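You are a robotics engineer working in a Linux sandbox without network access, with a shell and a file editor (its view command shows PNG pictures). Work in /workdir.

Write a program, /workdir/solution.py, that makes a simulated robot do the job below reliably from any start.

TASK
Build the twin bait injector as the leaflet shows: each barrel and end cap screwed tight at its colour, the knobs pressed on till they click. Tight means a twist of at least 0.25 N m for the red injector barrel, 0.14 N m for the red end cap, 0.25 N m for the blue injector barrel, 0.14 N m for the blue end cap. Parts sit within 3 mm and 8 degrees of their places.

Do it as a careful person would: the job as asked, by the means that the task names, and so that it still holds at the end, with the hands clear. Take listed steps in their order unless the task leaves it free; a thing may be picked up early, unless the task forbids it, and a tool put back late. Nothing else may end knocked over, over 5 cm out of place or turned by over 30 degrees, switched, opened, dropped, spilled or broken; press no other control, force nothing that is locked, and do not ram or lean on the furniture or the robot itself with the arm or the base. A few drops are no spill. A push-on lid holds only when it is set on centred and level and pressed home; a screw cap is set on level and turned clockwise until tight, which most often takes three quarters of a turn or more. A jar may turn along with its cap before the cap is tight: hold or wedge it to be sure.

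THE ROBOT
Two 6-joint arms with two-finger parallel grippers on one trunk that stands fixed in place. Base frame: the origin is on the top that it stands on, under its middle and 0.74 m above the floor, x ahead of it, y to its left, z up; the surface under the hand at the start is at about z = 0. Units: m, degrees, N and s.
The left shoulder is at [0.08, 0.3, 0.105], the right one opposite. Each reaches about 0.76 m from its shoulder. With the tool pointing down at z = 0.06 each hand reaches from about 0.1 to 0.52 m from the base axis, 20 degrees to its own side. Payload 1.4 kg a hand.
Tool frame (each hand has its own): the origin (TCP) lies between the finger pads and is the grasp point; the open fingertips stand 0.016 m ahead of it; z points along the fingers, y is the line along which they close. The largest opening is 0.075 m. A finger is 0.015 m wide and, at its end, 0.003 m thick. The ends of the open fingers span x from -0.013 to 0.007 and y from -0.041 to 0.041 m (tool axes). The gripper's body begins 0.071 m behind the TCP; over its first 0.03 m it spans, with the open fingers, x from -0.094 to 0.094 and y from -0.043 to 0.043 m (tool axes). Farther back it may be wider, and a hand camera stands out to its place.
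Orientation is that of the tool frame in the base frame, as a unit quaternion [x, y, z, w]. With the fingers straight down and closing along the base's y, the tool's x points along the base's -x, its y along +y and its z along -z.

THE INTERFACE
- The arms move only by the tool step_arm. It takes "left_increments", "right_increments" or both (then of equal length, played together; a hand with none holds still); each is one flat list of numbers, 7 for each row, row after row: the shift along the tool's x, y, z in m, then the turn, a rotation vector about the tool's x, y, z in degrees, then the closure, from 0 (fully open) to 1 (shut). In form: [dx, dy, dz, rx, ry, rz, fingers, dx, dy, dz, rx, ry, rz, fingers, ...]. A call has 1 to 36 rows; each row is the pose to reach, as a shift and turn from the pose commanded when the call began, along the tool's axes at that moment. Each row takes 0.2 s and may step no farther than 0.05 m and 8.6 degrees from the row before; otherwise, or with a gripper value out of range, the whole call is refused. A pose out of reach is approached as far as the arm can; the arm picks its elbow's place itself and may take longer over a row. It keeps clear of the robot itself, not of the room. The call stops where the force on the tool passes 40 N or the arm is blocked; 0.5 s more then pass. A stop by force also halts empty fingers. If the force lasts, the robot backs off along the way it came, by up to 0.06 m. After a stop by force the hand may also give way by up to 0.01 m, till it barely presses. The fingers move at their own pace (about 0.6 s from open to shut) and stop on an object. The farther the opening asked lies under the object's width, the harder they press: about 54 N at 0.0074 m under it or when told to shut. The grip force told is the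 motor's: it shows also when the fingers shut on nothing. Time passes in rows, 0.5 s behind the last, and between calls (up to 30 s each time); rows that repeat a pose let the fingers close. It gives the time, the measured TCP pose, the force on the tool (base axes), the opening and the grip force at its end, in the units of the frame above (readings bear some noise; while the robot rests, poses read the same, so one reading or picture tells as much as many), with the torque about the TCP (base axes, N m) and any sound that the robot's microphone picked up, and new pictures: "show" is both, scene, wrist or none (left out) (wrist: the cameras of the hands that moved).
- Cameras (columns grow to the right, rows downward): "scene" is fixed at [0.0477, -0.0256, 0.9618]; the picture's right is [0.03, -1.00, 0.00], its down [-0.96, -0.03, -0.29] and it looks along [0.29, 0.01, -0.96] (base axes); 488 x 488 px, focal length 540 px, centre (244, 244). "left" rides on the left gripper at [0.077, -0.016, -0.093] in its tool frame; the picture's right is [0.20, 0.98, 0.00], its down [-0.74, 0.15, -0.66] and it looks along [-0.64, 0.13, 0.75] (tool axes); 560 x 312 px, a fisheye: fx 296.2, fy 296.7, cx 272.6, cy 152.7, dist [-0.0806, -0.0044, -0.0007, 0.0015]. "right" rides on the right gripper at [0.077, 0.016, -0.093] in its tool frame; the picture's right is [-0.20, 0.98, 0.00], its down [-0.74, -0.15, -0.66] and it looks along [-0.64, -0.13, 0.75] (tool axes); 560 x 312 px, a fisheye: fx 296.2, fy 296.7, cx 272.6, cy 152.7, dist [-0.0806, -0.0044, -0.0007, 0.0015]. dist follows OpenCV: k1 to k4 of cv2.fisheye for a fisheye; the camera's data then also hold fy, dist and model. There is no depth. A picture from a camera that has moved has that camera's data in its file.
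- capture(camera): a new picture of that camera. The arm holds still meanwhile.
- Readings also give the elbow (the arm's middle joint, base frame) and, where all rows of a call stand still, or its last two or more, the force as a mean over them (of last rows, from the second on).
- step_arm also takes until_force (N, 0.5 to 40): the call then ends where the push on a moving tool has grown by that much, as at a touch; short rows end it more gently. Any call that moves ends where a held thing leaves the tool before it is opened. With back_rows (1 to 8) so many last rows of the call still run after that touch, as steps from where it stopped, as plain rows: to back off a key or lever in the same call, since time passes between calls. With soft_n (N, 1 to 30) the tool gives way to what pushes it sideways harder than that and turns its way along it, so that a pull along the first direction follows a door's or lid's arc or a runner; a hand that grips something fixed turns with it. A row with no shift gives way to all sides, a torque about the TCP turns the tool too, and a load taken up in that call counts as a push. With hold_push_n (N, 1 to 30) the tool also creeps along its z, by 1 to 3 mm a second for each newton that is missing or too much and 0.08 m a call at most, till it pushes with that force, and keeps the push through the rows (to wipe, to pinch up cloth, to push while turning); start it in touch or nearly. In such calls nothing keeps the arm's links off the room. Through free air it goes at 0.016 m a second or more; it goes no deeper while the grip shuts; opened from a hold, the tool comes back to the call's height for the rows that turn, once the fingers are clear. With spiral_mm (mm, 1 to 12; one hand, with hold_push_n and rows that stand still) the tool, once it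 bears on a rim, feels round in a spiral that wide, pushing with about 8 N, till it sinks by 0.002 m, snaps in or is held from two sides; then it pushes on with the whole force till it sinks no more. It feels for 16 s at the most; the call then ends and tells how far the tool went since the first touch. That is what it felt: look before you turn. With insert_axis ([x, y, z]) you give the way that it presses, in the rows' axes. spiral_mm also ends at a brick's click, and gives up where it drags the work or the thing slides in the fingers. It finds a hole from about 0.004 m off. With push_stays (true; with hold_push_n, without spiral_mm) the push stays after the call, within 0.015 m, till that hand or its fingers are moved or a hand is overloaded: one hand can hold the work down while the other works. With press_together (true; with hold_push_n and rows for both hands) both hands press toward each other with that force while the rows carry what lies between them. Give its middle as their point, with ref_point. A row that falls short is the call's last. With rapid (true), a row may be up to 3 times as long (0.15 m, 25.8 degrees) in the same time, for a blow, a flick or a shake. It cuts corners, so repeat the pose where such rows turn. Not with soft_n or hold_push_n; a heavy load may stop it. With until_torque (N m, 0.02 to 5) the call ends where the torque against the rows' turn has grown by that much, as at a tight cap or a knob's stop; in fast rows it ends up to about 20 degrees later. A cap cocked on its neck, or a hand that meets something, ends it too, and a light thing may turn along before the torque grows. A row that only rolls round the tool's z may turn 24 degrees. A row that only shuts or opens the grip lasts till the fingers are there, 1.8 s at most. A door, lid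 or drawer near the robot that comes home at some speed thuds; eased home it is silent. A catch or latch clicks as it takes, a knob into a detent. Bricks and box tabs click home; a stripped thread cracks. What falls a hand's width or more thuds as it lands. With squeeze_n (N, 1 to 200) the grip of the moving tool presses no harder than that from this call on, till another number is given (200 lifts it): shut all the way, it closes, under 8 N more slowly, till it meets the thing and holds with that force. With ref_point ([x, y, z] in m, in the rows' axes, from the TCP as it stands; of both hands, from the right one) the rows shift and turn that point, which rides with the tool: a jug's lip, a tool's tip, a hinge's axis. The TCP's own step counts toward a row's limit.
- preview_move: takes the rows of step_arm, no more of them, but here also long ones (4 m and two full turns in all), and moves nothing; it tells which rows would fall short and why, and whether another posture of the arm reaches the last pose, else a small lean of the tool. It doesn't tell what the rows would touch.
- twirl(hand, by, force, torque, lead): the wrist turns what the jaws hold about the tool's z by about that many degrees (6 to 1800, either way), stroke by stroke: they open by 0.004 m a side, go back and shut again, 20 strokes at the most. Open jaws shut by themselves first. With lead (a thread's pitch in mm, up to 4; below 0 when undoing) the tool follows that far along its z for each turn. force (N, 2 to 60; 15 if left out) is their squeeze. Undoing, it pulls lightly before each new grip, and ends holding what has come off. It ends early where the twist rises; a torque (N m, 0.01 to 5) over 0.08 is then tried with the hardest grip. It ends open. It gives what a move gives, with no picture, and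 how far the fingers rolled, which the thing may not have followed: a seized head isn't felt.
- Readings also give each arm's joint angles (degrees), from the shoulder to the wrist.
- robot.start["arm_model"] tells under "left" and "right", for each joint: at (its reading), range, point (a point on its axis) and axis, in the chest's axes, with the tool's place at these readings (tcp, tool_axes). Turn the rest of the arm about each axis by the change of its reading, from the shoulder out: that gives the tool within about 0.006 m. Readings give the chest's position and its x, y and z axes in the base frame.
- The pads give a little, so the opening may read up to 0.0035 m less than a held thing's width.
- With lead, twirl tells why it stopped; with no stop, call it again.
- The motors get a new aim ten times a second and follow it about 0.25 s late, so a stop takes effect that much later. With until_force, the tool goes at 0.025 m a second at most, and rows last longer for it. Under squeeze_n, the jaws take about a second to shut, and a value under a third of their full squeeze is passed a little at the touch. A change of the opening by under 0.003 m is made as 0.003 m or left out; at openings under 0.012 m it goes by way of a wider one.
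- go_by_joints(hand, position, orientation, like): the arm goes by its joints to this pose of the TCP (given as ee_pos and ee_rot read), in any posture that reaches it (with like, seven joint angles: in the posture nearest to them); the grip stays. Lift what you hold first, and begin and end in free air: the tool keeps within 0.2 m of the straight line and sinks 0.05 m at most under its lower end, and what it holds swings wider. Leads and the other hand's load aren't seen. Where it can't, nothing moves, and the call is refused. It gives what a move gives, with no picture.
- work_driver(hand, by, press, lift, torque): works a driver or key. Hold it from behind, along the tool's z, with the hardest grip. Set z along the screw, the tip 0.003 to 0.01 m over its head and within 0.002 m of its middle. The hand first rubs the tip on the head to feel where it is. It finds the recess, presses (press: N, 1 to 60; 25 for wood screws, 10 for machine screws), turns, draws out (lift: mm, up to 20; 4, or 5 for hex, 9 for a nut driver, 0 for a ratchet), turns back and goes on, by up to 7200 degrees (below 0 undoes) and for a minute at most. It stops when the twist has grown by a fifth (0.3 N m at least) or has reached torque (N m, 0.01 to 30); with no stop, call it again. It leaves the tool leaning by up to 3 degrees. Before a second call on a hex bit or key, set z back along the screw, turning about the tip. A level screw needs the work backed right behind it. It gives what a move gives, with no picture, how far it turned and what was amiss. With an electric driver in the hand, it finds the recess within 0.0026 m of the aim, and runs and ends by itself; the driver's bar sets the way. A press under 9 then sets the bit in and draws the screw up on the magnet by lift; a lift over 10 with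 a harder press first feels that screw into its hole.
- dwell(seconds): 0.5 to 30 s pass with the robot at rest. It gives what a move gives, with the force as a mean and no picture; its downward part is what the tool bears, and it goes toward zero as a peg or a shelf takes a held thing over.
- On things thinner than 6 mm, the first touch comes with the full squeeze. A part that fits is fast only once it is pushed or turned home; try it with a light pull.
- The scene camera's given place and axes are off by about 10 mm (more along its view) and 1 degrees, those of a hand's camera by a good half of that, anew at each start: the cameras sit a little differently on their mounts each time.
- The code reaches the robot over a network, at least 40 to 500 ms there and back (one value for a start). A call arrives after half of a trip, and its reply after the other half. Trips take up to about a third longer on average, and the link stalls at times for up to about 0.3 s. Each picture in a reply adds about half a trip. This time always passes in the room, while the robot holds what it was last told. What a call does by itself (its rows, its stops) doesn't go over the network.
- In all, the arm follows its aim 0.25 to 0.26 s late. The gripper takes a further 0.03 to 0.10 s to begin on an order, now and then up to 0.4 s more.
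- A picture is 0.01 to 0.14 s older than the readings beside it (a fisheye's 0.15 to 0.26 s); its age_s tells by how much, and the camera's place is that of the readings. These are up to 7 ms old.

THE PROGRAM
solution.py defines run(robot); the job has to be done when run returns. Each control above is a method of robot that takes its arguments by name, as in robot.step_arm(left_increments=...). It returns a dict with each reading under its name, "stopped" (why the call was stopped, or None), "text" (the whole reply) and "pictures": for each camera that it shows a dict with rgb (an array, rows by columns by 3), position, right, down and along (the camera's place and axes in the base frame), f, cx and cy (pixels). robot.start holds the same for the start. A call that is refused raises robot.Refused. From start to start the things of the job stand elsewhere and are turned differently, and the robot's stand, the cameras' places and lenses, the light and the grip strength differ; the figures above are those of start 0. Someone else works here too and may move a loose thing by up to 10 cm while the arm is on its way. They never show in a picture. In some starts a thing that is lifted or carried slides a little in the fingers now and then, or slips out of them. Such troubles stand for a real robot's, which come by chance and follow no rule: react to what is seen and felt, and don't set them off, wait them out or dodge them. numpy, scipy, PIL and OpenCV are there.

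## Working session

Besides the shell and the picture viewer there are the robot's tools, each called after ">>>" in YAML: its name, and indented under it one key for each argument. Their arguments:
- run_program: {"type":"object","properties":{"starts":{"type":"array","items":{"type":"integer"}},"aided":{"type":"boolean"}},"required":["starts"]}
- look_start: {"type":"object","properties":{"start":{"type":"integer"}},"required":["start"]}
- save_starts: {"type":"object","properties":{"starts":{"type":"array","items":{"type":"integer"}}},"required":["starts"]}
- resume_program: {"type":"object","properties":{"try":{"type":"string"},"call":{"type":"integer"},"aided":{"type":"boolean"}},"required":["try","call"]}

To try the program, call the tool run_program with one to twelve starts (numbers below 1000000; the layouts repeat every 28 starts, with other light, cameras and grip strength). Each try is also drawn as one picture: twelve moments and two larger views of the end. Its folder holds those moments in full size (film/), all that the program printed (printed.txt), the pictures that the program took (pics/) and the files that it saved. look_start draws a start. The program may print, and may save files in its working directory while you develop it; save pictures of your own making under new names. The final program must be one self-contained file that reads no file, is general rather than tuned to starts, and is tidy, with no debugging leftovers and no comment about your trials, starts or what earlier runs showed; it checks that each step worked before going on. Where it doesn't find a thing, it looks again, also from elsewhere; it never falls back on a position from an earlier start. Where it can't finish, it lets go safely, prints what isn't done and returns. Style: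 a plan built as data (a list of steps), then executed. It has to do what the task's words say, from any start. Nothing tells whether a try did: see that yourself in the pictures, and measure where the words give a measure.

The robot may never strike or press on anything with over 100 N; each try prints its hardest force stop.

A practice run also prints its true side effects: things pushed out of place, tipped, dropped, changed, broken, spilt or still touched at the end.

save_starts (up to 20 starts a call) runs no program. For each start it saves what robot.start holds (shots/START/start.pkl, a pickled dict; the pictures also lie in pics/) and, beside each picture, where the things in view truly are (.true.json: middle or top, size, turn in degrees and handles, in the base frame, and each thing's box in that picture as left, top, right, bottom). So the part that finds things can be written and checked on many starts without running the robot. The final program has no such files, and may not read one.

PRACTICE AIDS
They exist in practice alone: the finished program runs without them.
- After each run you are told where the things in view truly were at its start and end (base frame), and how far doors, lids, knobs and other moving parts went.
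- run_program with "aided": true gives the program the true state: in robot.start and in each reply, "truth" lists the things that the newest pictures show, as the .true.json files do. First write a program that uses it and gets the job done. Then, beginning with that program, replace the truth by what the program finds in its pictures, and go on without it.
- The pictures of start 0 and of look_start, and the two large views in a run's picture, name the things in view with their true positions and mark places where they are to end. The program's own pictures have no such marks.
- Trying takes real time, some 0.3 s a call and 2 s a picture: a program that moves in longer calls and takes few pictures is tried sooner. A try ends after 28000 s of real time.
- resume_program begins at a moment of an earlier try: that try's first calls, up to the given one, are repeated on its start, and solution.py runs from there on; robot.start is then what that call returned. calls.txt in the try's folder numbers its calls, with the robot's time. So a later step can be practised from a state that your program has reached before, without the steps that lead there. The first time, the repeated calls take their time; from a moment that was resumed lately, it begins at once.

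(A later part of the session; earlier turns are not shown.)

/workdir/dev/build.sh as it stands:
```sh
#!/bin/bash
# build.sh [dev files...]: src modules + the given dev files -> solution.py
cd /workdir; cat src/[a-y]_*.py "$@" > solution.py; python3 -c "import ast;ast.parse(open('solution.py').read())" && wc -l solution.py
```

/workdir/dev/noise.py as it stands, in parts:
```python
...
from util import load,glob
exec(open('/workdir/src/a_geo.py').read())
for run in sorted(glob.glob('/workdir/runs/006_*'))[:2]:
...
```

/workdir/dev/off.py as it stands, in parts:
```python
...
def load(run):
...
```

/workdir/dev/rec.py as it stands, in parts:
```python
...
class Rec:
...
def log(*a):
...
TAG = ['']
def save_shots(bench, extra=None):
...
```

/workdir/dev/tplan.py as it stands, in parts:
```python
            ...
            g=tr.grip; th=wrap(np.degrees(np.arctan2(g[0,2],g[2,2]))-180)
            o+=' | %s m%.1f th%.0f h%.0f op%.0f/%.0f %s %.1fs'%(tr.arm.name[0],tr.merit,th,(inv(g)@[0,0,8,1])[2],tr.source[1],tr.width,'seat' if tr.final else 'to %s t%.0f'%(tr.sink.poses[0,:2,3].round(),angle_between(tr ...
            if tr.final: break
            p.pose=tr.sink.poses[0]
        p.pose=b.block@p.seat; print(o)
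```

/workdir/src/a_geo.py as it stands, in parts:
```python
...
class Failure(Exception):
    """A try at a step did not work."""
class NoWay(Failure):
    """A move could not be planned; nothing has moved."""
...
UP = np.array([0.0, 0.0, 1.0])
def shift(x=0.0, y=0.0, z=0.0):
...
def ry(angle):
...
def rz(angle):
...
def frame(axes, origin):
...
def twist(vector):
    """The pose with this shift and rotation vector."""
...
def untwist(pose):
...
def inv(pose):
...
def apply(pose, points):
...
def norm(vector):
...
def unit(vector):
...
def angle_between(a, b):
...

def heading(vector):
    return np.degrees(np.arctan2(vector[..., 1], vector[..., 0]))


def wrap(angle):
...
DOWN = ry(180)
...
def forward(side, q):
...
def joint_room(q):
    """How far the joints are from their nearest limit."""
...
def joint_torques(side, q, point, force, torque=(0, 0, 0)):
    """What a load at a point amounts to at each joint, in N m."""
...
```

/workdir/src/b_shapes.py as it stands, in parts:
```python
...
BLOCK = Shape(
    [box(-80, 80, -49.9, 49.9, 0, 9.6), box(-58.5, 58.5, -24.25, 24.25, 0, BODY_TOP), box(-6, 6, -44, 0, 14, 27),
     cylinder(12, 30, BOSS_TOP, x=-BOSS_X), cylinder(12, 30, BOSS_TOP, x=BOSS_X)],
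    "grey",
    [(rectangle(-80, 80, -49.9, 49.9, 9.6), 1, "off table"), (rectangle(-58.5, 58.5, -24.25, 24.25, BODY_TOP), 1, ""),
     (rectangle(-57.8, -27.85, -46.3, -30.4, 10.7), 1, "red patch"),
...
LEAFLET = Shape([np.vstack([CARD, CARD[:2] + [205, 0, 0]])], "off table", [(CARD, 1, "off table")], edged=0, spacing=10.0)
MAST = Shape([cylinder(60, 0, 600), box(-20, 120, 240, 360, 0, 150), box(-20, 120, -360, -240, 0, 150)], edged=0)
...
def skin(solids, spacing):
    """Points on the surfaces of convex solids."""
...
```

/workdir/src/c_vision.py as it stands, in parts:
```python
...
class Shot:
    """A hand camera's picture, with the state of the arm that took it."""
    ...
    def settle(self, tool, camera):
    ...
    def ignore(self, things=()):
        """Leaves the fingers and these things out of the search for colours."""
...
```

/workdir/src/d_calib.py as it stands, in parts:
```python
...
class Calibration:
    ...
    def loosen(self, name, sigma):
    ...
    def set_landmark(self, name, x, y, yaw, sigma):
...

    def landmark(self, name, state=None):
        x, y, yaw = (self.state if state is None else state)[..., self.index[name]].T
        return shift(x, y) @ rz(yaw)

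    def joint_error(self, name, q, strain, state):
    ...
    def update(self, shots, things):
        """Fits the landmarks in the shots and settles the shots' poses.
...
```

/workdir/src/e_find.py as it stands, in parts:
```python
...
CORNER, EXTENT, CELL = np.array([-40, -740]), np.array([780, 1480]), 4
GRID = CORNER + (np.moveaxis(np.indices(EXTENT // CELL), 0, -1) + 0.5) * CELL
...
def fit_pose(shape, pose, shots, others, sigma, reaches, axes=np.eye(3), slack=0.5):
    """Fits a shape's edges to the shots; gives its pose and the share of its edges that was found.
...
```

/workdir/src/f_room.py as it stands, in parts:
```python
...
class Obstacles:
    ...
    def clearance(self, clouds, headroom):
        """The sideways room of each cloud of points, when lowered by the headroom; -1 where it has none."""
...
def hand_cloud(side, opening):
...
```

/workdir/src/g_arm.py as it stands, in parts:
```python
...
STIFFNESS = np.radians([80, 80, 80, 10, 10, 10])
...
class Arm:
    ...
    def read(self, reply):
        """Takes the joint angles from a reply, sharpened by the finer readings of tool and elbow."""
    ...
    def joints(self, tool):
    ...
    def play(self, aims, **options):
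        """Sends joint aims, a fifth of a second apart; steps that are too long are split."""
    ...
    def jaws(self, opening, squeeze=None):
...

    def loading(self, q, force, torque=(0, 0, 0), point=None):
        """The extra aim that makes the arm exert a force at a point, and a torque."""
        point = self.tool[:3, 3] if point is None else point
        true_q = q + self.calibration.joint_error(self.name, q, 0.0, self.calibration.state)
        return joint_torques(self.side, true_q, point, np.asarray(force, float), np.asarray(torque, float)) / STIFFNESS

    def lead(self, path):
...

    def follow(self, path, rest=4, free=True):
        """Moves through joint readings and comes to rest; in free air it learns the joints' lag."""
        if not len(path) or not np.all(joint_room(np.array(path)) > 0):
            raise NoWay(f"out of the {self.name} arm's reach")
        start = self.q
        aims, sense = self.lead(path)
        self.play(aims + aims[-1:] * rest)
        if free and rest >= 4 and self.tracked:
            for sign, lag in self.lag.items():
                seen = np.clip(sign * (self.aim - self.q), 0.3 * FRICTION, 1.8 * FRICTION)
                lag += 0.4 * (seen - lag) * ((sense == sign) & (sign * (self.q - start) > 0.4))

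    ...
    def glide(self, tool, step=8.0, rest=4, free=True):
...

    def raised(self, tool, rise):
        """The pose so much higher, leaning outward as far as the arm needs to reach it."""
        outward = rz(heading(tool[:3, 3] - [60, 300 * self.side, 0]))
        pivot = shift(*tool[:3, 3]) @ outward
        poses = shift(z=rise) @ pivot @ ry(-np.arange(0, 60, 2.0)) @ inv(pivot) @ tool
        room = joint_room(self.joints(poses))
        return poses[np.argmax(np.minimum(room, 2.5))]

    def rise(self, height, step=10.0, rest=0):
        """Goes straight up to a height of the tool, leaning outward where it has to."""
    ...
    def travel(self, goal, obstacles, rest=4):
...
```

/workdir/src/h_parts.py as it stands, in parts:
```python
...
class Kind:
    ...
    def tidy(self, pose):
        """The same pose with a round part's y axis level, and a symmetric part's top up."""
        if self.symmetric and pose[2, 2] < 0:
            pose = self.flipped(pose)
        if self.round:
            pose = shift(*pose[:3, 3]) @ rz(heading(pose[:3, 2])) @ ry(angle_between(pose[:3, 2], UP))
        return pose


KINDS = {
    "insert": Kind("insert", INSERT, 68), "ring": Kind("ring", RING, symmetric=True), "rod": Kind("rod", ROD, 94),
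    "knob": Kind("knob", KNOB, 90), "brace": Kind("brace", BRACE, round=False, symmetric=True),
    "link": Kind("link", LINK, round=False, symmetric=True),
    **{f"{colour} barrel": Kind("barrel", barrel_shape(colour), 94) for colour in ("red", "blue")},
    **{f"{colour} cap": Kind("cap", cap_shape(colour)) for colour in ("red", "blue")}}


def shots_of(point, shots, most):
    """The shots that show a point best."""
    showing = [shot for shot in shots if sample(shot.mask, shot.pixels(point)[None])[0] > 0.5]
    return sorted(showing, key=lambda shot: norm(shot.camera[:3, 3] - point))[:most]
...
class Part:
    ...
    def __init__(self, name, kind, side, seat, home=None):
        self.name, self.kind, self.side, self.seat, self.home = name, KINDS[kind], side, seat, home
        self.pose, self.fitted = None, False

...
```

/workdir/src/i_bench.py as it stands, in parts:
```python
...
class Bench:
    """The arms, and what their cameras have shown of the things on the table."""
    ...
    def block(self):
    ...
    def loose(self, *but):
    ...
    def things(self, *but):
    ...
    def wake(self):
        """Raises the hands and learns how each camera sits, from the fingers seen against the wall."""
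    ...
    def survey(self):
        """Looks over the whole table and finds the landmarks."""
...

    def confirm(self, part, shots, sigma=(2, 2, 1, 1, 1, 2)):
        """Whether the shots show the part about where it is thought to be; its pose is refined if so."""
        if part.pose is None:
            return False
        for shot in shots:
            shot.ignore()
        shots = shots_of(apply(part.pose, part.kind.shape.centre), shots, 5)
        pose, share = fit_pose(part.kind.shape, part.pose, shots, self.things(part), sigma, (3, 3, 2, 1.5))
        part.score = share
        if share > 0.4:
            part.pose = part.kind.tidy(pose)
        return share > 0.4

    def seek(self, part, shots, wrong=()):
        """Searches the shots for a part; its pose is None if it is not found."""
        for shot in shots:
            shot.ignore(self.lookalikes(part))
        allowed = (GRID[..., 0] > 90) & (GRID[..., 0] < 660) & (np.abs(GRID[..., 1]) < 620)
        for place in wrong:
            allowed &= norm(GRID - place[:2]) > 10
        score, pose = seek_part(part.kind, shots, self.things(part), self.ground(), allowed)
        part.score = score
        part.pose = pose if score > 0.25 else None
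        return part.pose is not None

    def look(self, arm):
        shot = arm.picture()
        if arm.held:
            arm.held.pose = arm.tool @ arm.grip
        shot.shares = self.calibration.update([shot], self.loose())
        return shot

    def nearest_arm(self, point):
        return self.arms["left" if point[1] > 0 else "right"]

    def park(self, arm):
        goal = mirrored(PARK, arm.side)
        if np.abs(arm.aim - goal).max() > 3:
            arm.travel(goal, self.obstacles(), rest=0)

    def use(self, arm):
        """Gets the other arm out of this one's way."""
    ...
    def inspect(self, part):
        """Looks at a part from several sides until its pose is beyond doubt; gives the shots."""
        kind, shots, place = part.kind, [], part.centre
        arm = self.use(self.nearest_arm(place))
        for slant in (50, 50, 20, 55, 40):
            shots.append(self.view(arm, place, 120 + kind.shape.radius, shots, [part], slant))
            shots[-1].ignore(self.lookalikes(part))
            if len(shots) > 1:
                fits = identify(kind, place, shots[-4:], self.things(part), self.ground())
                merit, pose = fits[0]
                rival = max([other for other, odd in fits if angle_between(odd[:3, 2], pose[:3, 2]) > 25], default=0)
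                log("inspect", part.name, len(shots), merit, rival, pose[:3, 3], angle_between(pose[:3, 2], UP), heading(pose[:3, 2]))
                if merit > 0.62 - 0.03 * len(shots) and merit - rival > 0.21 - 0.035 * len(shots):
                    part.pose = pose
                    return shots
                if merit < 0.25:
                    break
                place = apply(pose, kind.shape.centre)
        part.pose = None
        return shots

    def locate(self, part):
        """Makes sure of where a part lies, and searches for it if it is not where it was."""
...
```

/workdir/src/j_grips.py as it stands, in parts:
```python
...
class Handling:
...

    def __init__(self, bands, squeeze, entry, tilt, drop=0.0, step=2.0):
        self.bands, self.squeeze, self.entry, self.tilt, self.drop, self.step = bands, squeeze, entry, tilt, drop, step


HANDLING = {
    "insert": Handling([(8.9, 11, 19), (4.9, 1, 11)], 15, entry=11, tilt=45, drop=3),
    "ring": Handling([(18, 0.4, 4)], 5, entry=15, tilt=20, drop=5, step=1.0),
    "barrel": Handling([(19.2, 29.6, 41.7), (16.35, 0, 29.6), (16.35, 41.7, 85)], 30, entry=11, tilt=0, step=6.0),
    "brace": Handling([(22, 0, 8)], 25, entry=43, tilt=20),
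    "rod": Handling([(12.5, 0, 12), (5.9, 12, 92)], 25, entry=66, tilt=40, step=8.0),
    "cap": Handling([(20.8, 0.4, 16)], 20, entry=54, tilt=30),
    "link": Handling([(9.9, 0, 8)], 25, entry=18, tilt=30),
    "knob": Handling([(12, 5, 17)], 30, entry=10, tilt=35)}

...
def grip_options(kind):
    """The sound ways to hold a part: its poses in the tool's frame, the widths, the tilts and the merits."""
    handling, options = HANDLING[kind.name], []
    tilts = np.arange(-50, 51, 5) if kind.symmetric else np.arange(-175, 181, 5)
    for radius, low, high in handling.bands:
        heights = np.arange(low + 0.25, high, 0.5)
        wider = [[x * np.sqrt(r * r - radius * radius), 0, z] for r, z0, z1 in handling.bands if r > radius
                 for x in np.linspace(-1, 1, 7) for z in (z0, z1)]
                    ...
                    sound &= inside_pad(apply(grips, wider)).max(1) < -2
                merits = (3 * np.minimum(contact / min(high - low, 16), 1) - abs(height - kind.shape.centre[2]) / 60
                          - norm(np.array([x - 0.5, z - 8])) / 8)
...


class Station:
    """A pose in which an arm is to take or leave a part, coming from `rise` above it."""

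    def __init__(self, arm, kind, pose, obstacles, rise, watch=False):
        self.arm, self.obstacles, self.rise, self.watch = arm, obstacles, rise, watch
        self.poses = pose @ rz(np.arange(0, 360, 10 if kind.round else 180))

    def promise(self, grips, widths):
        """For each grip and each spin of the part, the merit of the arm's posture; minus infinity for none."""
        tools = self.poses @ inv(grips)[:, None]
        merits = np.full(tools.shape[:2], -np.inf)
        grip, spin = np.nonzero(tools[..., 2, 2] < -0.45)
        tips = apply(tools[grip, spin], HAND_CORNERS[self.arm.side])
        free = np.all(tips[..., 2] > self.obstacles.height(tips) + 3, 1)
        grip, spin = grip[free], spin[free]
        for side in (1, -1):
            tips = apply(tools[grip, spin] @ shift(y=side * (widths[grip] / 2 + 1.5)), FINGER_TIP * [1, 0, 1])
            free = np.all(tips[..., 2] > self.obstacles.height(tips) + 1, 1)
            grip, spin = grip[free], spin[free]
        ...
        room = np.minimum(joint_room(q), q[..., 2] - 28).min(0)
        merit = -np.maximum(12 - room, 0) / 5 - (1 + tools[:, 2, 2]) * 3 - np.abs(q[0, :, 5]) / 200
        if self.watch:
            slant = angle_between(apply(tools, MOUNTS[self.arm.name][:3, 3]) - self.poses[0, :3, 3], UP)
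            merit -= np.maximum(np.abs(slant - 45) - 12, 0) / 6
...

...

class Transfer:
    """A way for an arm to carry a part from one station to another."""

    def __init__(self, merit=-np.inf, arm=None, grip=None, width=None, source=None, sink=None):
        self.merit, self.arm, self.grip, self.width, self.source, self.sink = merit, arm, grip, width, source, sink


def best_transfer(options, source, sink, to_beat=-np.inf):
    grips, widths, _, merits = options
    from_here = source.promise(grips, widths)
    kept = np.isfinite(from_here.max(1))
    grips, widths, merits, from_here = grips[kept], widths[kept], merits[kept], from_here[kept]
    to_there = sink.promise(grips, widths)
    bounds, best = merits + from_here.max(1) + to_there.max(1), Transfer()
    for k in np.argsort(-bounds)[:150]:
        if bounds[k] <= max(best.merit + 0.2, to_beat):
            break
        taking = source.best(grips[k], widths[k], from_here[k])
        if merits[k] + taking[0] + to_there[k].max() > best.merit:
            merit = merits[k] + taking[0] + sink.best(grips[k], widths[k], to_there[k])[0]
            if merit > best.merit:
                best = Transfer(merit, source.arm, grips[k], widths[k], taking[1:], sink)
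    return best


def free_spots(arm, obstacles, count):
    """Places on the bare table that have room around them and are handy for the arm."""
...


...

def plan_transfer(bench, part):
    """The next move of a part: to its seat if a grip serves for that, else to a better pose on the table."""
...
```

```bash
cd /workdir && python3 - <<'E'
p='src/j_grips.py'; t=open(p).read()
t=t.replace("3 * np.minimum(contact / min(high - low, 16), 1)","3 * np.minimum(contact / longest, 1)")
t=t.replace('''    for radius, low, high in handling.bands:
''','''    longest = min(max(high - low for _, low, high in handling.bands), 22)
    for radius, low, high in handling.bands:
''')
a=t.index('class Transfer:'); b=t.index('def free_spots(')
t=t[:a]+'''class Transfer:
    """A way for an arm to carry a part: the grip, where and how far open it is taken, and where it goes."""

    def __init__(self, merit=-np.inf, arm=None, grip=None, width=None, start=None, opening=None, goal=None):
        self.merit, self.arm, self.grip, self.width = merit, arm, grip, width
        self.start, self.opening, self.goal = start, opening, goal


def best_transfer(grips, widths, merits, from_here, source, sink, best):
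    """The better of `best` and the best transfer from the source to the sink."""
    kept = merits + from_here.max(1) > best.merit
    grips, widths, merits, from_here = grips[kept], widths[kept], merits[kept], from_here[kept]
    to_there = sink.promise(grips, widths)
    bounds = merits + from_here.max(1) + to_there.max(1)
    for k in np.argsort(-bounds)[:120]:
        if bounds[k] <= best.merit + 0.25:
            break
        taking, start, opening = source.best(grips[k], widths[k], from_here[k])
        if merits[k] + taking + to_there[k].max() > best.merit:
            merit = merits[k] + taking + sink.best(grips[k], widths[k], to_there[k])[0]
            if merit > best.merit:
                best = Transfer(merit, source.arm, grips[k], widths[k], start, opening, sink.goal)
    return best


'''+t[b:]
t=t.replace('''    def __init__(self, arm, kind, pose, obstacles, rise, watch=False):
        self.arm, self.obstacles, self.rise, self.watch = arm, obstacles, rise, watch
''','''    def __init__(self, arm, kind, pose, obstacles, rise=25, watch=False):
        self.arm, self.obstacles, self.rise, self.watch = arm, obstacles, rise, watch
        self.goal = None if watch else pose
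''')
a=t.index('def plan_transfer(')
t=t[:a]+'''def seat_station(arm, part, seat, obstacles):
    handling = HANDLING[part.kind.name]
    return Station(arm, part.kind, shift(z=handling.drop) @ seat, obstacles, handling.entry - handling.drop + 8, watch=True)


def plan_transfer(bench, part):
    """The next move of a part: to its seat if a grip serves for that, else to a better pose on the table.

    A part that is upside down is first laid on its side; one on its side is stood up.
    """
    kind, obstacles, best = part.kind, bench.obstacles(part), Transfer()
    grips, widths, tilts, merits = grip_options(kind)
    sources = [Station(arm, kind, part.pose, obstacles) for arm in bench.arms_for(part.centre)]
    sources = [(source, source.promise(grips, widths) - 1.5 * rank) for rank, source in enumerate(sources)]
    fitting = np.where(np.abs(tilts) <= HANDLING[kind.name].tilt, merits - np.abs(tilts) / 25, -np.inf)
    for source, from_here in sources:
        sink = seat_station(source.arm, part, bench.block @ part.seat, obstacles)
        best = best_transfer(grips, widths, fitting, from_here, source, sink, best)
    for tilt, loss in ((0, 5), (90, 12))[:1 if kind.symmetric else 2]:
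        ways = range(0, 360, 45) if tilt else (0,) if kind.round else (0, 60, 120)
        for source, from_here in sources if best.merit < 2 - loss else ():
            for pose in (resting(kind, spot, way, tilt) for spot in free_spots(source.arm, obstacles, 3) for way in ways):
                sink, steep = Station(source.arm, kind, pose, obstacles), np.abs(np.abs(tilts) - 42) < 5
                onward = np.max(sink.promise(grips[steep], widths[steep])) + 1 if tilt else 0
                best = best_transfer(grips, widths, merits + onward - loss, from_here, source, sink, best)
    if best.arm is None:
        raise NoWay(f"no grip was found for the {part.name}")
    return best
'''
open(p,'w').write(t)
p='src/i_bench.py'; t=open(p).read()
t=t.replace('''    def nearest_arm(self, point):
        return self.arms["left" if point[1] > 0 else "right"]
''','''    def arms_for(self, point):
        """The arms that may work at a point, the nearer one first."""
        return sorted((arm for arm in self.arms.values() if point[1] * arm.side > -170), key=lambda arm: -point[1] * arm.side)
''').replace("self.nearest_arm(place)","self.arms_for(place)[0]")
open(p,'w').write(t)
p='dev/tplan.py'; t=open(p).read()
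t=t.replace("tr.source[1]","tr.opening").replace("tr.final","tr.goal is None").replace("tr.sink.poses[0,","tr.goal[").replace("tr.sink.poses[0]","tr.goal")
t=t.replace("p.pose=b.block@p.seat; print(o)","p.pose=b.block@p.seat\n        if 'to' in o or 'NOWAY' in o or 'm-' in o: print(o)")
open(p,'w').write(t)
E
time python3 dev/tplan.py 0 1 2 3 5 6 9 12 13 16 18 25 26
```

```text
insert 1810; ring 590; rod 2133; knob 2294; brace 501; link 501; red barrel 2435; blue barrel 2435; red cap 2672; blue cap 2672; 
start 0
  red barrel     t 94 | l m-10.4 th-100 h19 op49/33 to [308. 536.] t90 0.6s | l m-5.3 th-45 h55 op49/33 to [278. 506.] t0 0.4s | l m1.5 th0 h52 op49/33 seat 0.6s
  knob at red    t 81 | l m-5.1 th45 h15 op40/24 to [278. 506.] t0 0.3s | l m1.8 th15 h11 op40/24 seat 0.4s

start 1
  red barrel     t 94 | l m-5.0 th60 h56 op49/33 to [278. 506.] t0 0.4s | l m1.5 th0 h52 op49/33 seat 0.5s
  blue barrel    t 94 | r m-5.6 th-55 h55 op49/33 to [ 278. -506.] t0 0.3s | r m1.4 th0 h52 op49/33 seat 0.5s
  red cap        t 31 | l m-0.0 th15 h10 op52/42 seat 0.4s

start 2
  insert at blue t180 NOWAY
  knob at red    t 90 | r m-7.7 th-45 h17 op40/24 to [ 322. -154.] t0 0.2s | r m1.5 th20 h11 op40/24 seat 0.6s

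start 3
  insert at red  t180 NOWAY
  insert at blue t180 NOWAY
  red barrel     t 94 | l m-4.9 th50 h56 op49/33 to [278. 506.] t0 0.4s | l m1.5 th0 h52 op49/33 seat 0.6s
  blue barrel    t 94 | r m-5.6 th-55 h55 op49/33 to [ 278. -506.] t0 0.3s | r m1.4 th0 h52 op49/33 seat 0.5s

start 5
  insert at red  t 90 | l m-11.7 th-90 h2 op26/10 to [285. 513.] t90 5.8s | l m-6.1 th-45 h18 op34/18 to [278. 506.] t0 0.2s | l m2.0 th0 h17 op34/18 seat 0.4s
  red barrel     t 80 | l m-4.3 th40 h56 op49/33 to [278. 506.] t0 0.5s | l m1.5 th0 h52 op49/33 seat 0.5s
  knob at red    t 90 | l m-10.0 th-100 h12 op40/24 to [285. 513.] t90 0.4s | l m-5.7 th-45 h17 op40/24 to [278. 506.] t0 0.2s | l m1.8 th15 h11 op40/24 seat 0.4s
  knob at blue   t180 | l m-18.5 th135 h3 op40/24 to [271. 513.] t90 0.7s | l m-9.6 th-90 h12 op40/24 to [285. 513.] t90 0.4s | l m-5.7 th-45 h17 op40/24 to [278. 506.] t0 0.2s | l m1.5 th20 h11 op40/24 seat 0.4s

start 6
  red barrel     t 94 | l m-5.7 th-50 h55 op49/33 to [278. 506.] t0 0.3s | l m1.5 th0 h52 op49/33 seat 0.6s
  blue barrel    t 94 | r m-4.8 th45 h56 op49/33 to [ 278. -506.] t0 0.5s | r m1.4 th0 h52 op49/33 seat 0.5s
  knob at red    t180 | l m-16.9 th135 h3 op40/24 to [271. 513.] t90 0.4s | l m-9.6 th-90 h12 op40/24 to [285. 513.] t90 0.4s | l m-5.7 th-45 h17 op40/24 to [278. 506.] t0 0.2s | l m1.8 th15 h11 op40/24 seat 0.4s

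start 9
  red barrel     t 94 | l m-6.9 th-60 h58 op49/33 to [278. 506.] t0 0.6s | l m1.5 th0 h52 op49/33 seat 0.6s
  blue barrel    t 94 | r m-5.4 th60 h53 op49/33 to [ 278. -506.] t0 0.3s | r m1.4 th0 h52 op49/33 seat 0.5s

start 12
  insert at red  t 68 | l m-4.3 th40 h20 op34/18 seat 0.3s
  insert at blue t 68 | r m-4.5 th45 h19 op34/18 seat 0.3s
  red barrel     t 92 | l m-11.5 th90 h52 op49/33 to [308. 476.] t90 1.6s | l m-4.5 th45 h56 op49/33 to [278. 506.] t0 0.4s | l m1.5 th0 h52 op49/33 seat 0.5s

start 13
  insert at red  t 67 | l m-6.0 th-35 h13 op34/18 to [278. 506.] t0 0.3s | l m2.0 th0 h17 op34/18 seat 0.3s
  knob at red    t 90 | r m-6.0 th-45 h17 op40/24 to [ 322. -154.] t0 0.2s | r m1.5 th20 h11 op40/24 seat 0.6s
  knob at blue   t180 NOWAY

start 16
  blue barrel    t110 | r m-11.3 th105 h58 op49/33 to [ 248. -536.] t90 0.5s | r m-4.5 th45 h56 op49/33 to [ 278. -506.] t0 0.4s | r m1.4 th0 h52 op49/33 seat 0.5s
  knob at blue   t180 | r m-16.9 th135 h3 op40/24 to [ 271. -513.] t90 0.7s | r m-9.6 th-90 h12 op40/24 to [ 285. -513.] t90 0.4s | r m-5.7 th-45 h17 op40/24 to [ 278. -506.] t0 0.2s | r m1.8 th15 h11 op40/24 seat 0.4s

start 18
  red barrel     t 94 | l m-5.8 th-55 h55 op49/33 to [278. 506.] t0 0.4s | l m1.5 th0 h52 op49/33 seat 0.5s
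  blue barrel    t 96 | r m-5.5 th60 h53 op49/33 to [ 278. -506.] t0 0.3s | r m1.4 th0 h52 op49/33 seat 0.5s

start 25
  insert at blue t 67 | r m-6.6 th-40 h14 op34/18 to [ 278. -506.] t0 1.7s | r m2.0 th0 h17 op34/18 seat 0.4s
  red barrel     t 94 | l m-5.2 th55 h56 op49/33 to [326.  86.] t0 0.4s | l m1.5 th0 h52 op49/33 seat 0.9s
  blue barrel    t 94 | r m-4.8 th55 h56 op49/33 to [ 278. -506.] t0 0.4s | r m1.4 th0 h52 op49/33 seat 0.6s
  knob at red    t180 | l m-18.8 th135 h3 op40/24 to [271. 513.] t90 0.4s | l m-9.6 th-90 h12 op40/24 to [285. 513.] t90 0.4s | l m-5.7 th-45 h17 op40/24 to [278. 506.] t0 0.2s | l m1.8 th15 h11 op40/24 seat 0.4s
  knob at blue   t 51 | r m-3.9 th-15 h10 op34/24 seat 1.0s

start 26
  red barrel     t110 | l m-9.9 th-100 h19 op49/33 to [308. 536.] t90 0.5s | l m-5.3 th-45 h55 op49/33 to [278. 506.] t0 0.4s | l m1.5 th0 h52 op49/33 seat 0.6s
  blue barrel    t 94 | r m-7.1 th-55 h39 op54/38 to [ 278. -506.] t0 0.3s | r m1.4 th0 h52 op49/33 seat 0.5s
  knob at red    t180 NOWAY
real	1m37.928s
user	2m1.968s
sys	0m6.573s
```

```bash
cd /workdir && python3 - <<'E'
p='src/j_grips.py'; t=open(p).read()
t=t.replace('''    """A pose in which an arm is to take or leave a part, coming from `rise` above it."""

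    def __init__(self, arm, kind, pose, obstacles, rise=25, watch=False):
        self.arm, self.obstacles, self.rise, self.watch = arm, obstacles, rise, watch
        self.goal = None if watch else pose
        self.poses = pose @ rz(np.arange(0, 360, 10 if kind.round else 180))
''','''    """A pose in which an arm is to take or leave a part, coming from `rise` above it.

    The part may have any spin that looks the same, and may be left `slack` degrees askew to settle
    by itself. At a seat the camera should be able to watch it from a good angle.
    """

    def __init__(self, arm, kind, pose, obstacles, rise=25, slack=0, watch=False):
        self.arm, self.kind, self.pose, self.obstacles = arm, kind, pose, obstacles
        self.rise, self.slack, self.watch = rise, slack, watch
        spin, askew = np.meshgrid(np.arange(0, 360, 10 if kind.round else 180), np.unique([-slack, 0, slack]))
        self.poses = pose @ rz(spin.ravel()) @ ry(askew.ravel())
        self.poses[:, 2, 3] += apply(pose, kind.rim)[:, 2].min() - apply(self.poses, kind.rim)[..., 2].min(1)
        self.losses = 1.5 * (askew.ravel() != 0)

    def moved_to(self, pose):
        return Station(self.arm, self.kind, pose, self.obstacles, self.rise, self.slack, self.watch)
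''')
t=t.replace("- np.abs(q[0, :, 5]) / 200","- np.abs(q[0, :, 5]) / 200 - self.losses[spin]").replace("self.poses[0, :3, 3], UP)","self.pose[:3, 3], UP)")
t=t.replace("start=None, opening=None, goal=None","start=None, opening=None, sink=None").replace("self.start, self.opening, self.goal = start, opening, goal","self.start, self.opening, self.sink = start, opening, sink").replace("start, opening, sink.goal)","start, opening, sink)")
t=t.replace('''                sink, steep = Station(source.arm, kind, pose, obstacles), np.abs(np.abs(tilts) - 42) < 5
                onward = np.max(sink.promise(grips[steep], widths[steep])) + 1 if tilt else 0
''','''                sink = Station(source.arm, kind, pose, obstacles, slack=15 if tilt else HANDLING[kind.name].slack)
                steep = np.abs(np.abs(tilts) - 50) < 6
                onward = np.max(Station(source.arm, kind, pose, obstacles).promise(grips[steep], widths[steep])) + 1 if tilt else 0
''')
t=t.replace("drop=0.0, step=2.0):\n        self.bands, self.squeeze, self.entry, self.tilt, self.drop, self.step = bands, squeeze, entry, tilt, drop, step","drop=0.0, slack=0, step=2.0):\n        self.bands, self.squeeze, self.entry, self.tilt = bands, squeeze, entry, tilt\n        self.drop, self.slack, self.step = drop, slack, step")
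t=t.replace("entry=10, tilt=35)","entry=10, tilt=35, slack=12)").replace("entry=54, tilt=30)","entry=54, tilt=30, slack=20)").replace("tilt=45, drop=3)","tilt=45, drop=3, slack=5)")
open(p,'w').write(t)
p='dev/tplan.py'; t=open(p).read()
t=t.replace("tr.goal is None","tr.sink.watch").replace("tr.goal","tr.sink.pose")
open(p,'w').write(t)
E
time python3 dev/tplan.py 2 3 5 6 8 13 16 19 25 26 | grep -v "barrel"
```

```text
start 2
  insert at blue t180 | r m-14.0 th-135 h-1 op26/10 to [ 322. -163.] t90 0.4s | l m-7.7 th-45 h18 op34/18 to [278. 506.] t0 0.2s | l m2.0 th0 h17 op34/18 seat 0.3s
  knob at red    t 90 | r m-7.7 th-45 h17 op40/24 to [ 322. -154.] t0 0.4s | r m1.5 th20 h11 op40/24 seat 0.6s

start 3
  insert at red  t180 | l m-13.9 th-135 h-1 op26/10 to [285. 499.] t90 0.4s | l m-6.4 th50 h13 op34/18 to [278. 506.] t0 0.2s | l m2.0 th0 h17 op34/18 seat 0.4s
  insert at blue t180 | r m-13.9 th-145 h-2 op26/10 to [ 271. -513.] t90 0.4s | r m-6.4 th50 h13 op34/18 to [ 278. -506.] t0 0.2s | r m2.0 th0 h17 op34/18 seat 0.4s

start 5
  insert at red  t 90 | l m-11.4 th-90 h2 op26/10 to [285. 513.] t90 12.9s | l m-6.1 th-45 h18 op34/18 to [278. 506.] t0 0.2s | l m2.0 th0 h17 op34/18 seat 0.3s
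  knob at red    t 90 | l m-6.8 th55 h10 op40/24 to [322. 154.] t0 0.3s | l m1.8 th15 h11 op40/24 seat 0.6s
  knob at blue   t180 | r m-12.3 th-145 h10 op40/24 to [ 271. -513.] t90 1.2s | r m-5.4 th50 h10 op40/24 to [ 278. -506.] t0 0.3s | r m1.8 th15 h11 op40/24 seat 0.4s

start 6
  knob at red    t180 | l m-12.2 th-140 h10 op40/24 to [271. 513.] t90 0.7s | l m-5.7 th55 h10 op40/24 to [322. 154.] t0 0.3s | l m1.8 th15 h11 op40/24 seat 0.7s

start 8
  insert at blue t180 | r m-14.2 th-145 h8 op34/18 to [ 298. -347.] t90 1.0s | r m-7.8 th-50 h17 op34/18 to [ 278. -506.] t0 0.2s | r m2.0 th0 h17 op34/18 seat 0.4s

start 13
  insert at red  t 67 | l m-6.0 th-35 h13 op34/18 to [278. 506.] t0 0.6s | l m2.0 th0 h17 op34/18 seat 0.4s
  knob at red    t 90 | r m-5.8 th-55 h12 op40/24 to [ 322. -154.] t0 0.3s | r m1.5 th20 h11 op40/24 seat 0.6s
  knob at blue   t180 | r m-12.2 th-140 h10 op40/24 to [ 322. -164.] t90 0.6s | r m-5.5 th55 h9 op40/24 to [ 322. -154.] t0 0.3s | r m1.8 th15 h11 op40/24 seat 0.6s

start 16
  knob at blue   t180 | r m-12.2 th-140 h10 op40/24 to [ 271. -513.] t90 1.0s | r m-5.4 th50 h10 op40/24 to [ 278. -506.] t0 0.3s | r m1.8 th15 h11 op40/24 seat 0.4s

start 19
  insert at blue t180 | r m-13.9 th-145 h-2 op26/10 to [ 271. -513.] t90 0.6s | r m-10.0 th-90 h14 op34/18 to [ 285. -513.] t90 0.5s | r m-6.1 th-45 h18 op34/18 to [ 278. -506.] t0 0.2s | r m2.0 th0 h17 op34/18 seat 0.3s
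  link           t  0 | l m-0.6 th15 h4 op36/20 seat 0.5s

start 25
  insert at blue t 67 | r m-6.6 th-40 h14 op34/18 to [ 278. -506.] t0 2.1s | r m2.0 th0 h17 op34/18 seat 0.4s
  knob at red    t180 | l m-12.5 th-140 h10 op40/24 to [285. 499.] t90 0.6s | l m-5.4 th50 h10 op40/24 to [278. 506.] t0 0.3s | l m1.8 th15 h11 op40/24 seat 0.4s
  knob at blue   t 51 | r m-3.9 th-15 h10 op34/24 seat 1.2s

start 26
  knob at red    t180 | l m-12.4 th-140 h10 op40/24 to [271. 513.] t90 0.6s | l m-5.6 th55 h13 op40/24 to [278. 506.] t0 0.3s | l m1.8 th15 h11 op40/24 seat 0.4s
real	1m39.174s
user	2m0.660s
sys	0m4.433s
```

```bash
cd /workdir && python3 - <<'E'
p='src/g_arm.py'; t=open(p).read()
t=t.replace('''    def loading(self, q, force, torque=(0, 0, 0), point=None):
        """The extra aim that makes the arm exert a force at a point, and a torque."""
        point = self.tool[:3, 3] if point is None else point
        true_q = q + self.calibration.joint_error(self.name, q, 0.0, self.calibration.state)
        return joint_torques(self.side, true_q, point, np.asarray(force, float), np.asarray(torque, float)) / STIFFNESS
''','''    def loading(self, q, force, torque=(0, 0, 0), point=(0, 0, 8)):
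        """The extra aim that makes the arm exert a torque, and a force at a point of the tool's frame."""
        q = q + self.calibration.joint_error(self.name, q, 0.0, self.calibration.state)
        point = apply(forward(self.side, q), point)
        return joint_torques(self.side, q, point, np.asarray(force, float), np.asarray(torque, float)) / STIFFNESS
''')
t=t.replace('''    def follow(self, path, rest=4, free=True):
        """Moves through joint readings and comes to rest; in free air it learns the joints' lag."""''','''    def follow(self, path, rest=4, free=True, upward=0.0):
        """Moves through joint readings, with a force upward, and comes to rest; in free air it learns the joints' lag."""''')
t=t.replace('''        self.play(aims + aims[-1:] * rest)
''','''        aims = list(aims + self.loading(np.array(path), np.multiply.outer(upward, UP)))
        self.play(aims + aims[-1:] * rest)
''')
t=t.replace('''    def raised(self, tool, rise):''','''    def settle(self, tool, step=8.0, within=0.5, tries=3):
        """Glides to a pose, and again while the readings show it off by more than `within` sideways."""
        for _ in range(tries):
            self.glide(tool, step)
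            error = (self.tool - tool)[:3] @ [0, 0, 15, 1]
            log("  settle", error, self.aim - self.q)
            if norm(error * [1, 1, 0.5]) < within:
                break

    def raised(self, tool, rise):''')
open(p,'w').write(t)

p='src/h_parts.py'; t=open(p).read()
t=t.replace("self.pose, self.fitted = None, False","self.pose = self.fitted = None")
t=t.replace('''        if self.round:
            pose = shift(*pose[:3, 3]) @ rz(heading(pose[:3, 2])) @ ry(angle_between(pose[:3, 2], UP))
        return pose
''','''        if self.round:
            pose = shift(*pose[:3, 3]) @ rz(heading(pose[:3, 2])) @ ry(angle_between(pose[:3, 2], UP))
        return pose

    def levelled(self, pose):
        """The pose made exactly upright or upside down, if it nearly is."""
        if abs(pose[2, 2]) < 0.997:
            return pose
        return about(apply(pose, self.shape.centre), turning(pose[:3, 2], np.sign(pose[2, 2]) * UP)) @ pose

    def motion(self, before, after):
        """The least motion that takes the part from one pose to another that it looks the same in."""
        spin = turning(before[:3, 2], after[:3, 2]) if self.round else after @ inv(before)
        middles = [apply(pose, self.shape.centre) for pose in (before, after)]
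        return frame(spin[:3, :3], middles[1]) @ shift(*-middles[0])
''')
open(p,'w').write(t)

p='src/a_geo.py'; t=open(p).read()
t=t.replace('''def heading(vector):''','''def turning(a, b):
    """The least turn that takes one direction to another."""
    return twist([0, 0, 0, *unit(np.cross(a, b)) * angle_between(a, b)])


def about(point, spin):
    return shift(*point) @ spin @ shift(*-point)


def heading(vector):''')
open(p,'w').write(t)

p='src/i_bench.py'; t=open(p).read()
t=t.replace('''        shot.shares = self.calibration.update([shot], self.loose())
        return shot
''','''        shot.shares = self.calibration.update([shot], self.loose())
        log("  look", {name: round(float(share), 2) for (_, name), share in shot.shares.items()}, self.calibration.state[self.calibration.index["block"]])
        for part in self.parts.values():
            if part.fitted is not None:
                part.pose = self.block @ part.fitted
        if arm.held:
            arm.held.pose = shot.tool @ arm.grip
        shot.ignore()
        return shot
''')
t=t.replace("                    part.pose = pose\n                    return shots","                    part.pose = kind.levelled(pose)\n                    return shots")
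t=t.replace("            part.pose = part.kind.tidy(pose)\n        return share > 0.4","            part.pose = pose\n        return share > 0.4")
t=t.replace("def confirm(self, part, shots, sigma=(2, 2, 1, 1, 1, 2)):","def confirm(self, part, shots, sigma=(2, 2, 1, 1, 1, 2), reaches=(3, 3, 2, 1.5)):").replace("self.things(part), sigma, (3, 3, 2, 1.5))","self.things(part), sigma, reaches)")
t=t.replace("        shots = shots_of(apply(part.pose, part.kind.shape.centre), shots, 5)\n","        shots = shots_of(part.centre, shots, 5) if len(shots) > 1 else shots\n")
open(p,'w').write(t)
E
cat > src/k_skills.py <<'E'


# ---------------------------------------------------------------- handling

BLOCK_WEIGHT, BLOCK_WIDTH = 11.0, 48.5
BLOCK_SKIN = skin(BLOCK.solids[:2], 8.0)
BLOCK_GRIPS = np.array([shift(17, 0, 28) @ DOWN @ rz(180), shift(-17, 0, 28) @ DOWN])


def block_is_handy(x, y, yaw):
    return 165 < x < 300 and abs(y) < 60 and abs(abs(wrap(yaw)) - 90) < 30


def between_fingers(grip, kind):
    """The grip once the closing fingers have centred the part and squared it to their faces."""
    middle = apply(grip, kind.shape.centre)
    axis = unit(grip[:3, 2] * [1, 0, 1])
    across = np.array([0, 1 if kind.round else np.sign(grip[1, 1]), 0])
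    return frame(np.transpose([np.cross(across, axis), across, axis]), middle * [1, 0, 1]) @ shift(*-kind.shape.centre)


class Builder:
    """The skills that the plan's steps call on."""

    def __init__(self, robot):
        self.robot, self.bench = robot, Bench(robot)

    def look_around(self):
        self.bench.wake()
        self.bench.survey()

    def block_moves(self):
        """Ways to carry the block to a handy place with room around it, the best first."""
        bench = self.bench
        obstacles, start = bench.obstacles("block"), bench.calibration.pose_of("block")
        goals = np.array([(x, y, yaw) for x in range(180, 290, 15) for y in range(-45, 46, 15)
                          for yaw in (-108, -90, -72, 72, 90, 108)], float)
        poses = shift(*goals[:, :2].T) @ rz(goals[:, 2])
        room = cv2.distanceTransform((obstacles.height(GRID) < 1).astype(np.uint8), cv2.DIST_L2, 5) * CELL
        cells = ((apply(poses, BLOCK_SKIN)[..., :2] - CORNER) // CELL).astype(int)
        room = room[cells[..., 0], cells[..., 1]].min(1)
        turns = wrap(goals[:, 2] - start[2])
        merits = (np.minimum(room, 70) / 10 - np.abs(goals[:, 0] - 225) / 40 - np.abs(goals[:, 1]) / 30
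                  - np.abs(np.abs(goals[:, 2]) - 90) / 30 - np.abs(turns) / 90 - (goals[:, 2] > 0))
        order = np.argsort(-merits)
        for k in order[room[order] > 12][:60]:
            for height in (24, 45, 70):
                share = np.linspace(0, 1, int(max(norm(goals[k, :2] - start[:2]) / 12, abs(turns[k]) / 5)) + 4)
                share = (1 - np.cos(np.pi * share)) / 2
                x, y, yaw = (start + np.outer(share, [*goals[k, :2] - start[:2], turns[k]])).T
                way = shift(x, y, height) @ rz(yaw)
                if obstacles.clearance(apply(way, BLOCK_SKIN), 14).min() < 7:
                    continue
                for arm in bench.arms_for(start):
                    for grip in BLOCK_GRIPS:
                        q = arm.joints(np.concatenate([[bench.block], way, [poses[k]]]) @ grip)
                        if (joint_room(q).min() > 4 and q[:, 2].min() > 28
                                and arm.room(q, hand_cloud(arm.side, 66), obstacles, 8).min() >= 7):
                            yield arm, grip, inv(bench.block) @ way, goals[k]

    def bring_block(self):
        """Sets the block down where both arms can work on it."""
        bench, calibration = self.bench, self.bench.calibration
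        while not block_is_handy(*calibration.pose_of("block")):
            arm, grip, way, goal = next(self.block_moves(), [None] * 4)
            if arm is None:
                raise NoWay("no way to move the block was found")
            log("block", arm.name, calibration.pose_of("block"), goal, way[0, 2, 3])
            bench.use(arm).opening = 66
            arm.travel(arm.joints(shift(z=60) @ bench.block @ grip), bench.obstacles())
            self.watch_block(arm)
            arm.settle(bench.block @ grip, within=1.5)
            arm.jaws(0, 200)
            if abs(arm.width - BLOCK_WIDTH) > 5:
                raise Failure("the block was not gripped")
            tools = bench.block @ way @ grip
            lift = shift(z=np.linspace(-way[0, 2, 3], 0, 8))
            carried = np.concatenate([lift @ tools[0], tools, lift[::-1] @ tools[-1], np.repeat(lift[:1] @ tools[-1], 4, 0)])
            bearing = np.interp(np.arange(len(carried)), [-1, 3, len(carried) - 6, len(carried) - 1], [0, 1, 1, 0])
            calibration.set_landmark("block", *goal, (6, 6, 4))
            arm.follow(arm.joints(carried), free=False, upward=BLOCK_WEIGHT * bearing)
            log("  set down", untwist(inv(shift(*goal[:2]) @ rz(goal[2]) @ grip) @ arm.tool))
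            arm.jaws(66)
            arm.rise(90, rest=4)
            self.watch_block(arm)

    def watch_block(self, arm):
        """Takes a picture in which the block has to be where it is thought to be."""
        shot = self.bench.look(arm)
        if shot.shares.get((shot, "block"), 0) < 0.55:
            raise Failure("the block is not where it was")
        return shot

    def take(self, part, transfer):
        bench, kind, arm = self.bench, part.kind, self.bench.use(transfer.arm)
        tool, planned, arm.opening = transfer.start @ inv(transfer.grip), part.pose, transfer.opening
        top = apply(part.pose, kind.rim)[:, 2].max()
        arm.travel(arm.joints(arm.raised(tool, max(top + 32 - tool[2, 3], 30))), bench.obstacles())
        if not bench.confirm(part, [bench.look(arm)], (2, 2, 0.8, 1, 1, 2), (6, 3, 2, 1.5)):
            raise Failure(f"the {part.name} is not where it was")
        part.pose = kind.levelled(part.pose)
        log("take", part.name, part.score, untwist(kind.motion(planned, part.pose))[3:], part.centre - apply(planned, kind.shape.centre))
        tool = kind.motion(planned, part.pose) @ tool
        arm.glide(shift(z=12) @ tool)
        arm.settle(tool, step=4, within=1.0, tries=2)
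        grip = between_fingers(inv(arm.tool) @ part.pose, kind)
        arm.jaws(0, HANDLING[kind.name].squeeze)
        log("  gripped", arm.width, transfer.width, untwist(inv(transfer.grip) @ grip))
        if not -5 < arm.width - transfer.width < 3:
            raise Failure(f"the {part.name} was not gripped")
        arm.held, arm.grip, part.fitted = part, grip, None
        arm.rise(arm.tool[2, 3] + 35, step=6)

    def watch_held(self, arm, shot):
        """Measures how the held part sits in the fingers."""
        part, others = arm.held, self.bench.things(arm.held)
        for sigma, reaches in (((0.8, 0.3, 0.8, 0.5, 2, 0.5), (4, 3, 2, 1.5)), ((4, 0.3, 4, 0.5, 10, 0.5), (18, 12, 8, 5, 3, 2, 1.5))):
            pose, share = fit_pose(part.kind.shape, shot.tool @ arm.grip, [shot], others, sigma, reaches, shot.tool[:3, :3], 0.05)
            log("  held", share, untwist(inv(arm.grip) @ inv(shot.tool) @ pose))
            if share > 0.45:
                part.pose, arm.grip = pose, inv(shot.tool) @ pose
                return
        raise Failure(f"the {part.name} is not seen in the fingers")

    def carry(self, arm, station):
        """Brings the held part over a station; gives the pose for it there and the opening to let it go with."""
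        width = arm.width + 1
        _, pose, opening = station.best(arm.grip, width, station.promise(arm.grip[None], np.array([width]))[0])
        if pose is None:
            raise NoWay(f"the {arm.held.name} cannot be set down with this grip")
        hover = shift(z=station.rise) @ pose @ inv(arm.grip)
        arm.travel(arm.joints(arm.raised(hover, 15)), station.obstacles, rest=0)
        arm.glide(hover, step=5)
        return pose, opening

    def let_go(self, arm, opening):
        part, part.pose = arm.held, arm.tool @ arm.grip
        arm.jaws(opening)
        arm.held = None
        arm.rise(max(arm.tool[2, 3], apply(part.pose, part.kind.rim)[:, 2].max()) + 32, step=6, rest=4)

    def set_down(self, arm, station):
        pose, opening = self.carry(arm, station)
        planned = arm.grip
        self.watch_held(arm, self.bench.look(arm))
        arm.glide(shift(z=6) @ pose @ inv(arm.grip), step=5)
        arm.glide(shift(z=-1.5) @ pose @ inv(arm.grip), step=2, free=False)
        self.let_go(arm, opening)

    def seat_of(self, part, shot):
        return self.bench.block @ part.seat

    def insert(self, arm, station):
        """Lines the held part up over its seat by sight and lowers it; where it lands on a rim, it tries again."""
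        bench, part = self.bench, arm.held
        handling = HANDLING[part.kind.name]
        pose, opening = self.carry(arm, station)
        spin = inv(station.pose) @ pose
        for attempt in range(8):
            shot = self.watch_block(arm)
            self.watch_held(arm, shot)
            seat = self.seat_of(part, shot) @ spin
            log("  over", untwist(inv(seat) @ part.pose))
            tool = seat @ inv(arm.grip)
            arm.settle(shift(z=handling.entry + 2.5) @ tool, step=3, within=0.4)
            arm.glide(shift(z=max(handling.entry - 7, handling.drop)) @ tool, step=2, free=False)
            height = arm.tool[2, 3] - tool[2, 3]
            log("  entered", height, untwist(inv(seat) @ arm.tool @ arm.grip), arm.reply[arm.name + "_force"])
            if height < handling.entry - 3:
                arm.glide(shift(z=handling.drop - 1) @ tool, step=3, free=False)
                height = arm.tool[2, 3] - tool[2, 3]
                log("  lowered", height, untwist(inv(seat) @ arm.tool @ arm.grip), arm.reply[arm.name + "_force"])
                return opening
            bench.calibration.loosen("block", (0.3, 0.3, 0.2))
            arm.glide(shift(z=handling.entry + 6) @ tool, step=3)
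        raise Failure(f"the {part.name} does not go into its place")

    def check_seat(self, part, arm):
        bench = self.bench
        bench.calibration.loosen("block", (0.5, 0.5, 0.3))
        part.pose = bench.block @ part.seat
        shot = self.watch_block(arm)
        ok = bench.confirm(part, [shot], (0.7, 0.7, 3, 2, 2, 1), (8, 5, 3, 2, 1.5))
        log("check", part.name, ok, part.score, untwist(inv(part.seat) @ inv(bench.block) @ part.pose))
        part.fitted = inv(bench.block) @ part.pose

    def fetch(self, name):
        """Gets a part into a hand in a grip that serves to fit it; gives the transfer."""
        part = self.bench.parts[name]
        for _ in range(5):
            self.bench.locate(part)
            transfer = plan_transfer(self.bench, part)
            log("plan", name, transfer.arm.name, transfer.merit, transfer.sink.watch, transfer.sink.pose[:3, 3], untwist(transfer.grip))
            self.take(part, transfer)
            if transfer.sink.watch:
                return transfer
            self.set_down(transfer.arm, transfer.sink)
        raise Failure(f"the {name} could not be turned the right way")

    def fit(self, name):
        transfer = self.fetch(name)
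        self.let_go(transfer.arm, self.insert(transfer.arm, transfer.sink))
        self.check_seat(self.bench.parts[name], transfer.arm)
E
python3 - <<'E'
p='/workdir/src/d_calib.py'; t=open(p).read()
t=t.replace('''    def landmark(self, name, state=None):''','''    def pose_of(self, name):
        """A landmark's x, y and yaw."""
        return self.state[self.index[name]]

    def landmark(self, name, state=None):''')
open(p,'w').write(t)
E
cat >> dev/rec.py <<'E'
import os, copyreg
def _strip(s):
    d = {k: v for k, v in s.__dict__.items() if k not in ('rgb', 'layers', 'floors', 'shares', 'mask')}; return _unstrip, (d,)
def _unstrip(d):
    s = Shot.__new__(Shot); s.__dict__.update(d); s.rgb = (s.raw * (1 if s.gains is None else s.gains)).astype(np.float32); s.layers = {}; s.floors = {}; s.mask = None; return s
def checkpoint(B, label):
    b = B.bench; c = b.calibration
    arms = {n: {k: (v.name if k == 'held' and v else v) for k, v in a.__dict__.items() if k not in ('robot', 'calibration', 'reply')} for n, a in b.arms.items()}
    parts = {n: {k: v for k, v in p.__dict__.items() if k not in ('kind', 'seat', 'home')} for n, p in b.parts.items()}
    pickle.dump(dict(cal=(c.state, c.covariance, c.known), arms=arms, parts=parts, fixed=b.fixed[-1][1], clutter=b.clutter.astype(np.float16)), open('ck_%d.pkl' % REC.n, 'wb'))
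    log('CHECKPOINT', REC.n, label)
def restore(B, run, n):
    import glob
    D = pickle.load(open(glob.glob('/workdir/runs/%s*/ck_%d.pkl' % (run, n))[0], 'rb')); b = B.bench; c = b.calibration; REC.n = n
    c.state, c.covariance, c.known = D['cal']; b.fixed = [(MAST, np.eye(4)), (LEAFLET, D['fixed'])]; b.clutter = D['clutter'].astype(np.float32)
    for k, d in D['parts'].items(): b.parts[k].__dict__.update(d)
    for k, d in D['arms'].items():
        b.arms[k].__dict__.update(d); b.arms[k].held = b.parts[d['held']] if d['held'] else None
def truth_of(name):
    return [(t['name'], t['centre'], t['tilt']) for t in SHOTS[-1].truth or [] if name in t['name'] and 'size' in t]
E
cat > dev/e9.py <<'E'
def run(robot):
    global REC
    REC = Rec(robot); B = Builder(REC); b = B.bench
    try:
        TAG[0] = 'park'; b.wake(); TAG[0] = 'survey'; b.survey(); TAG[0] = ''
        for p in b.parts.values(): log(p.name, p.score, None if p.pose is None else (p.centre, angle_between(p.pose[:3, 2], UP)))
        checkpoint(B, 'surveyed'); B.bring_block(); checkpoint(B, 'block')
        for n in ('insert at red', 'insert at blue', 'ring at red', 'ring at blue'):
            B.fit(n); checkpoint(B, n)
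    except Exception: log(traceback.format_exc())
    save_shots(b)
E
dev/build.sh dev/rec.py dev/e9.py
```

```text
1970 solution.py
```

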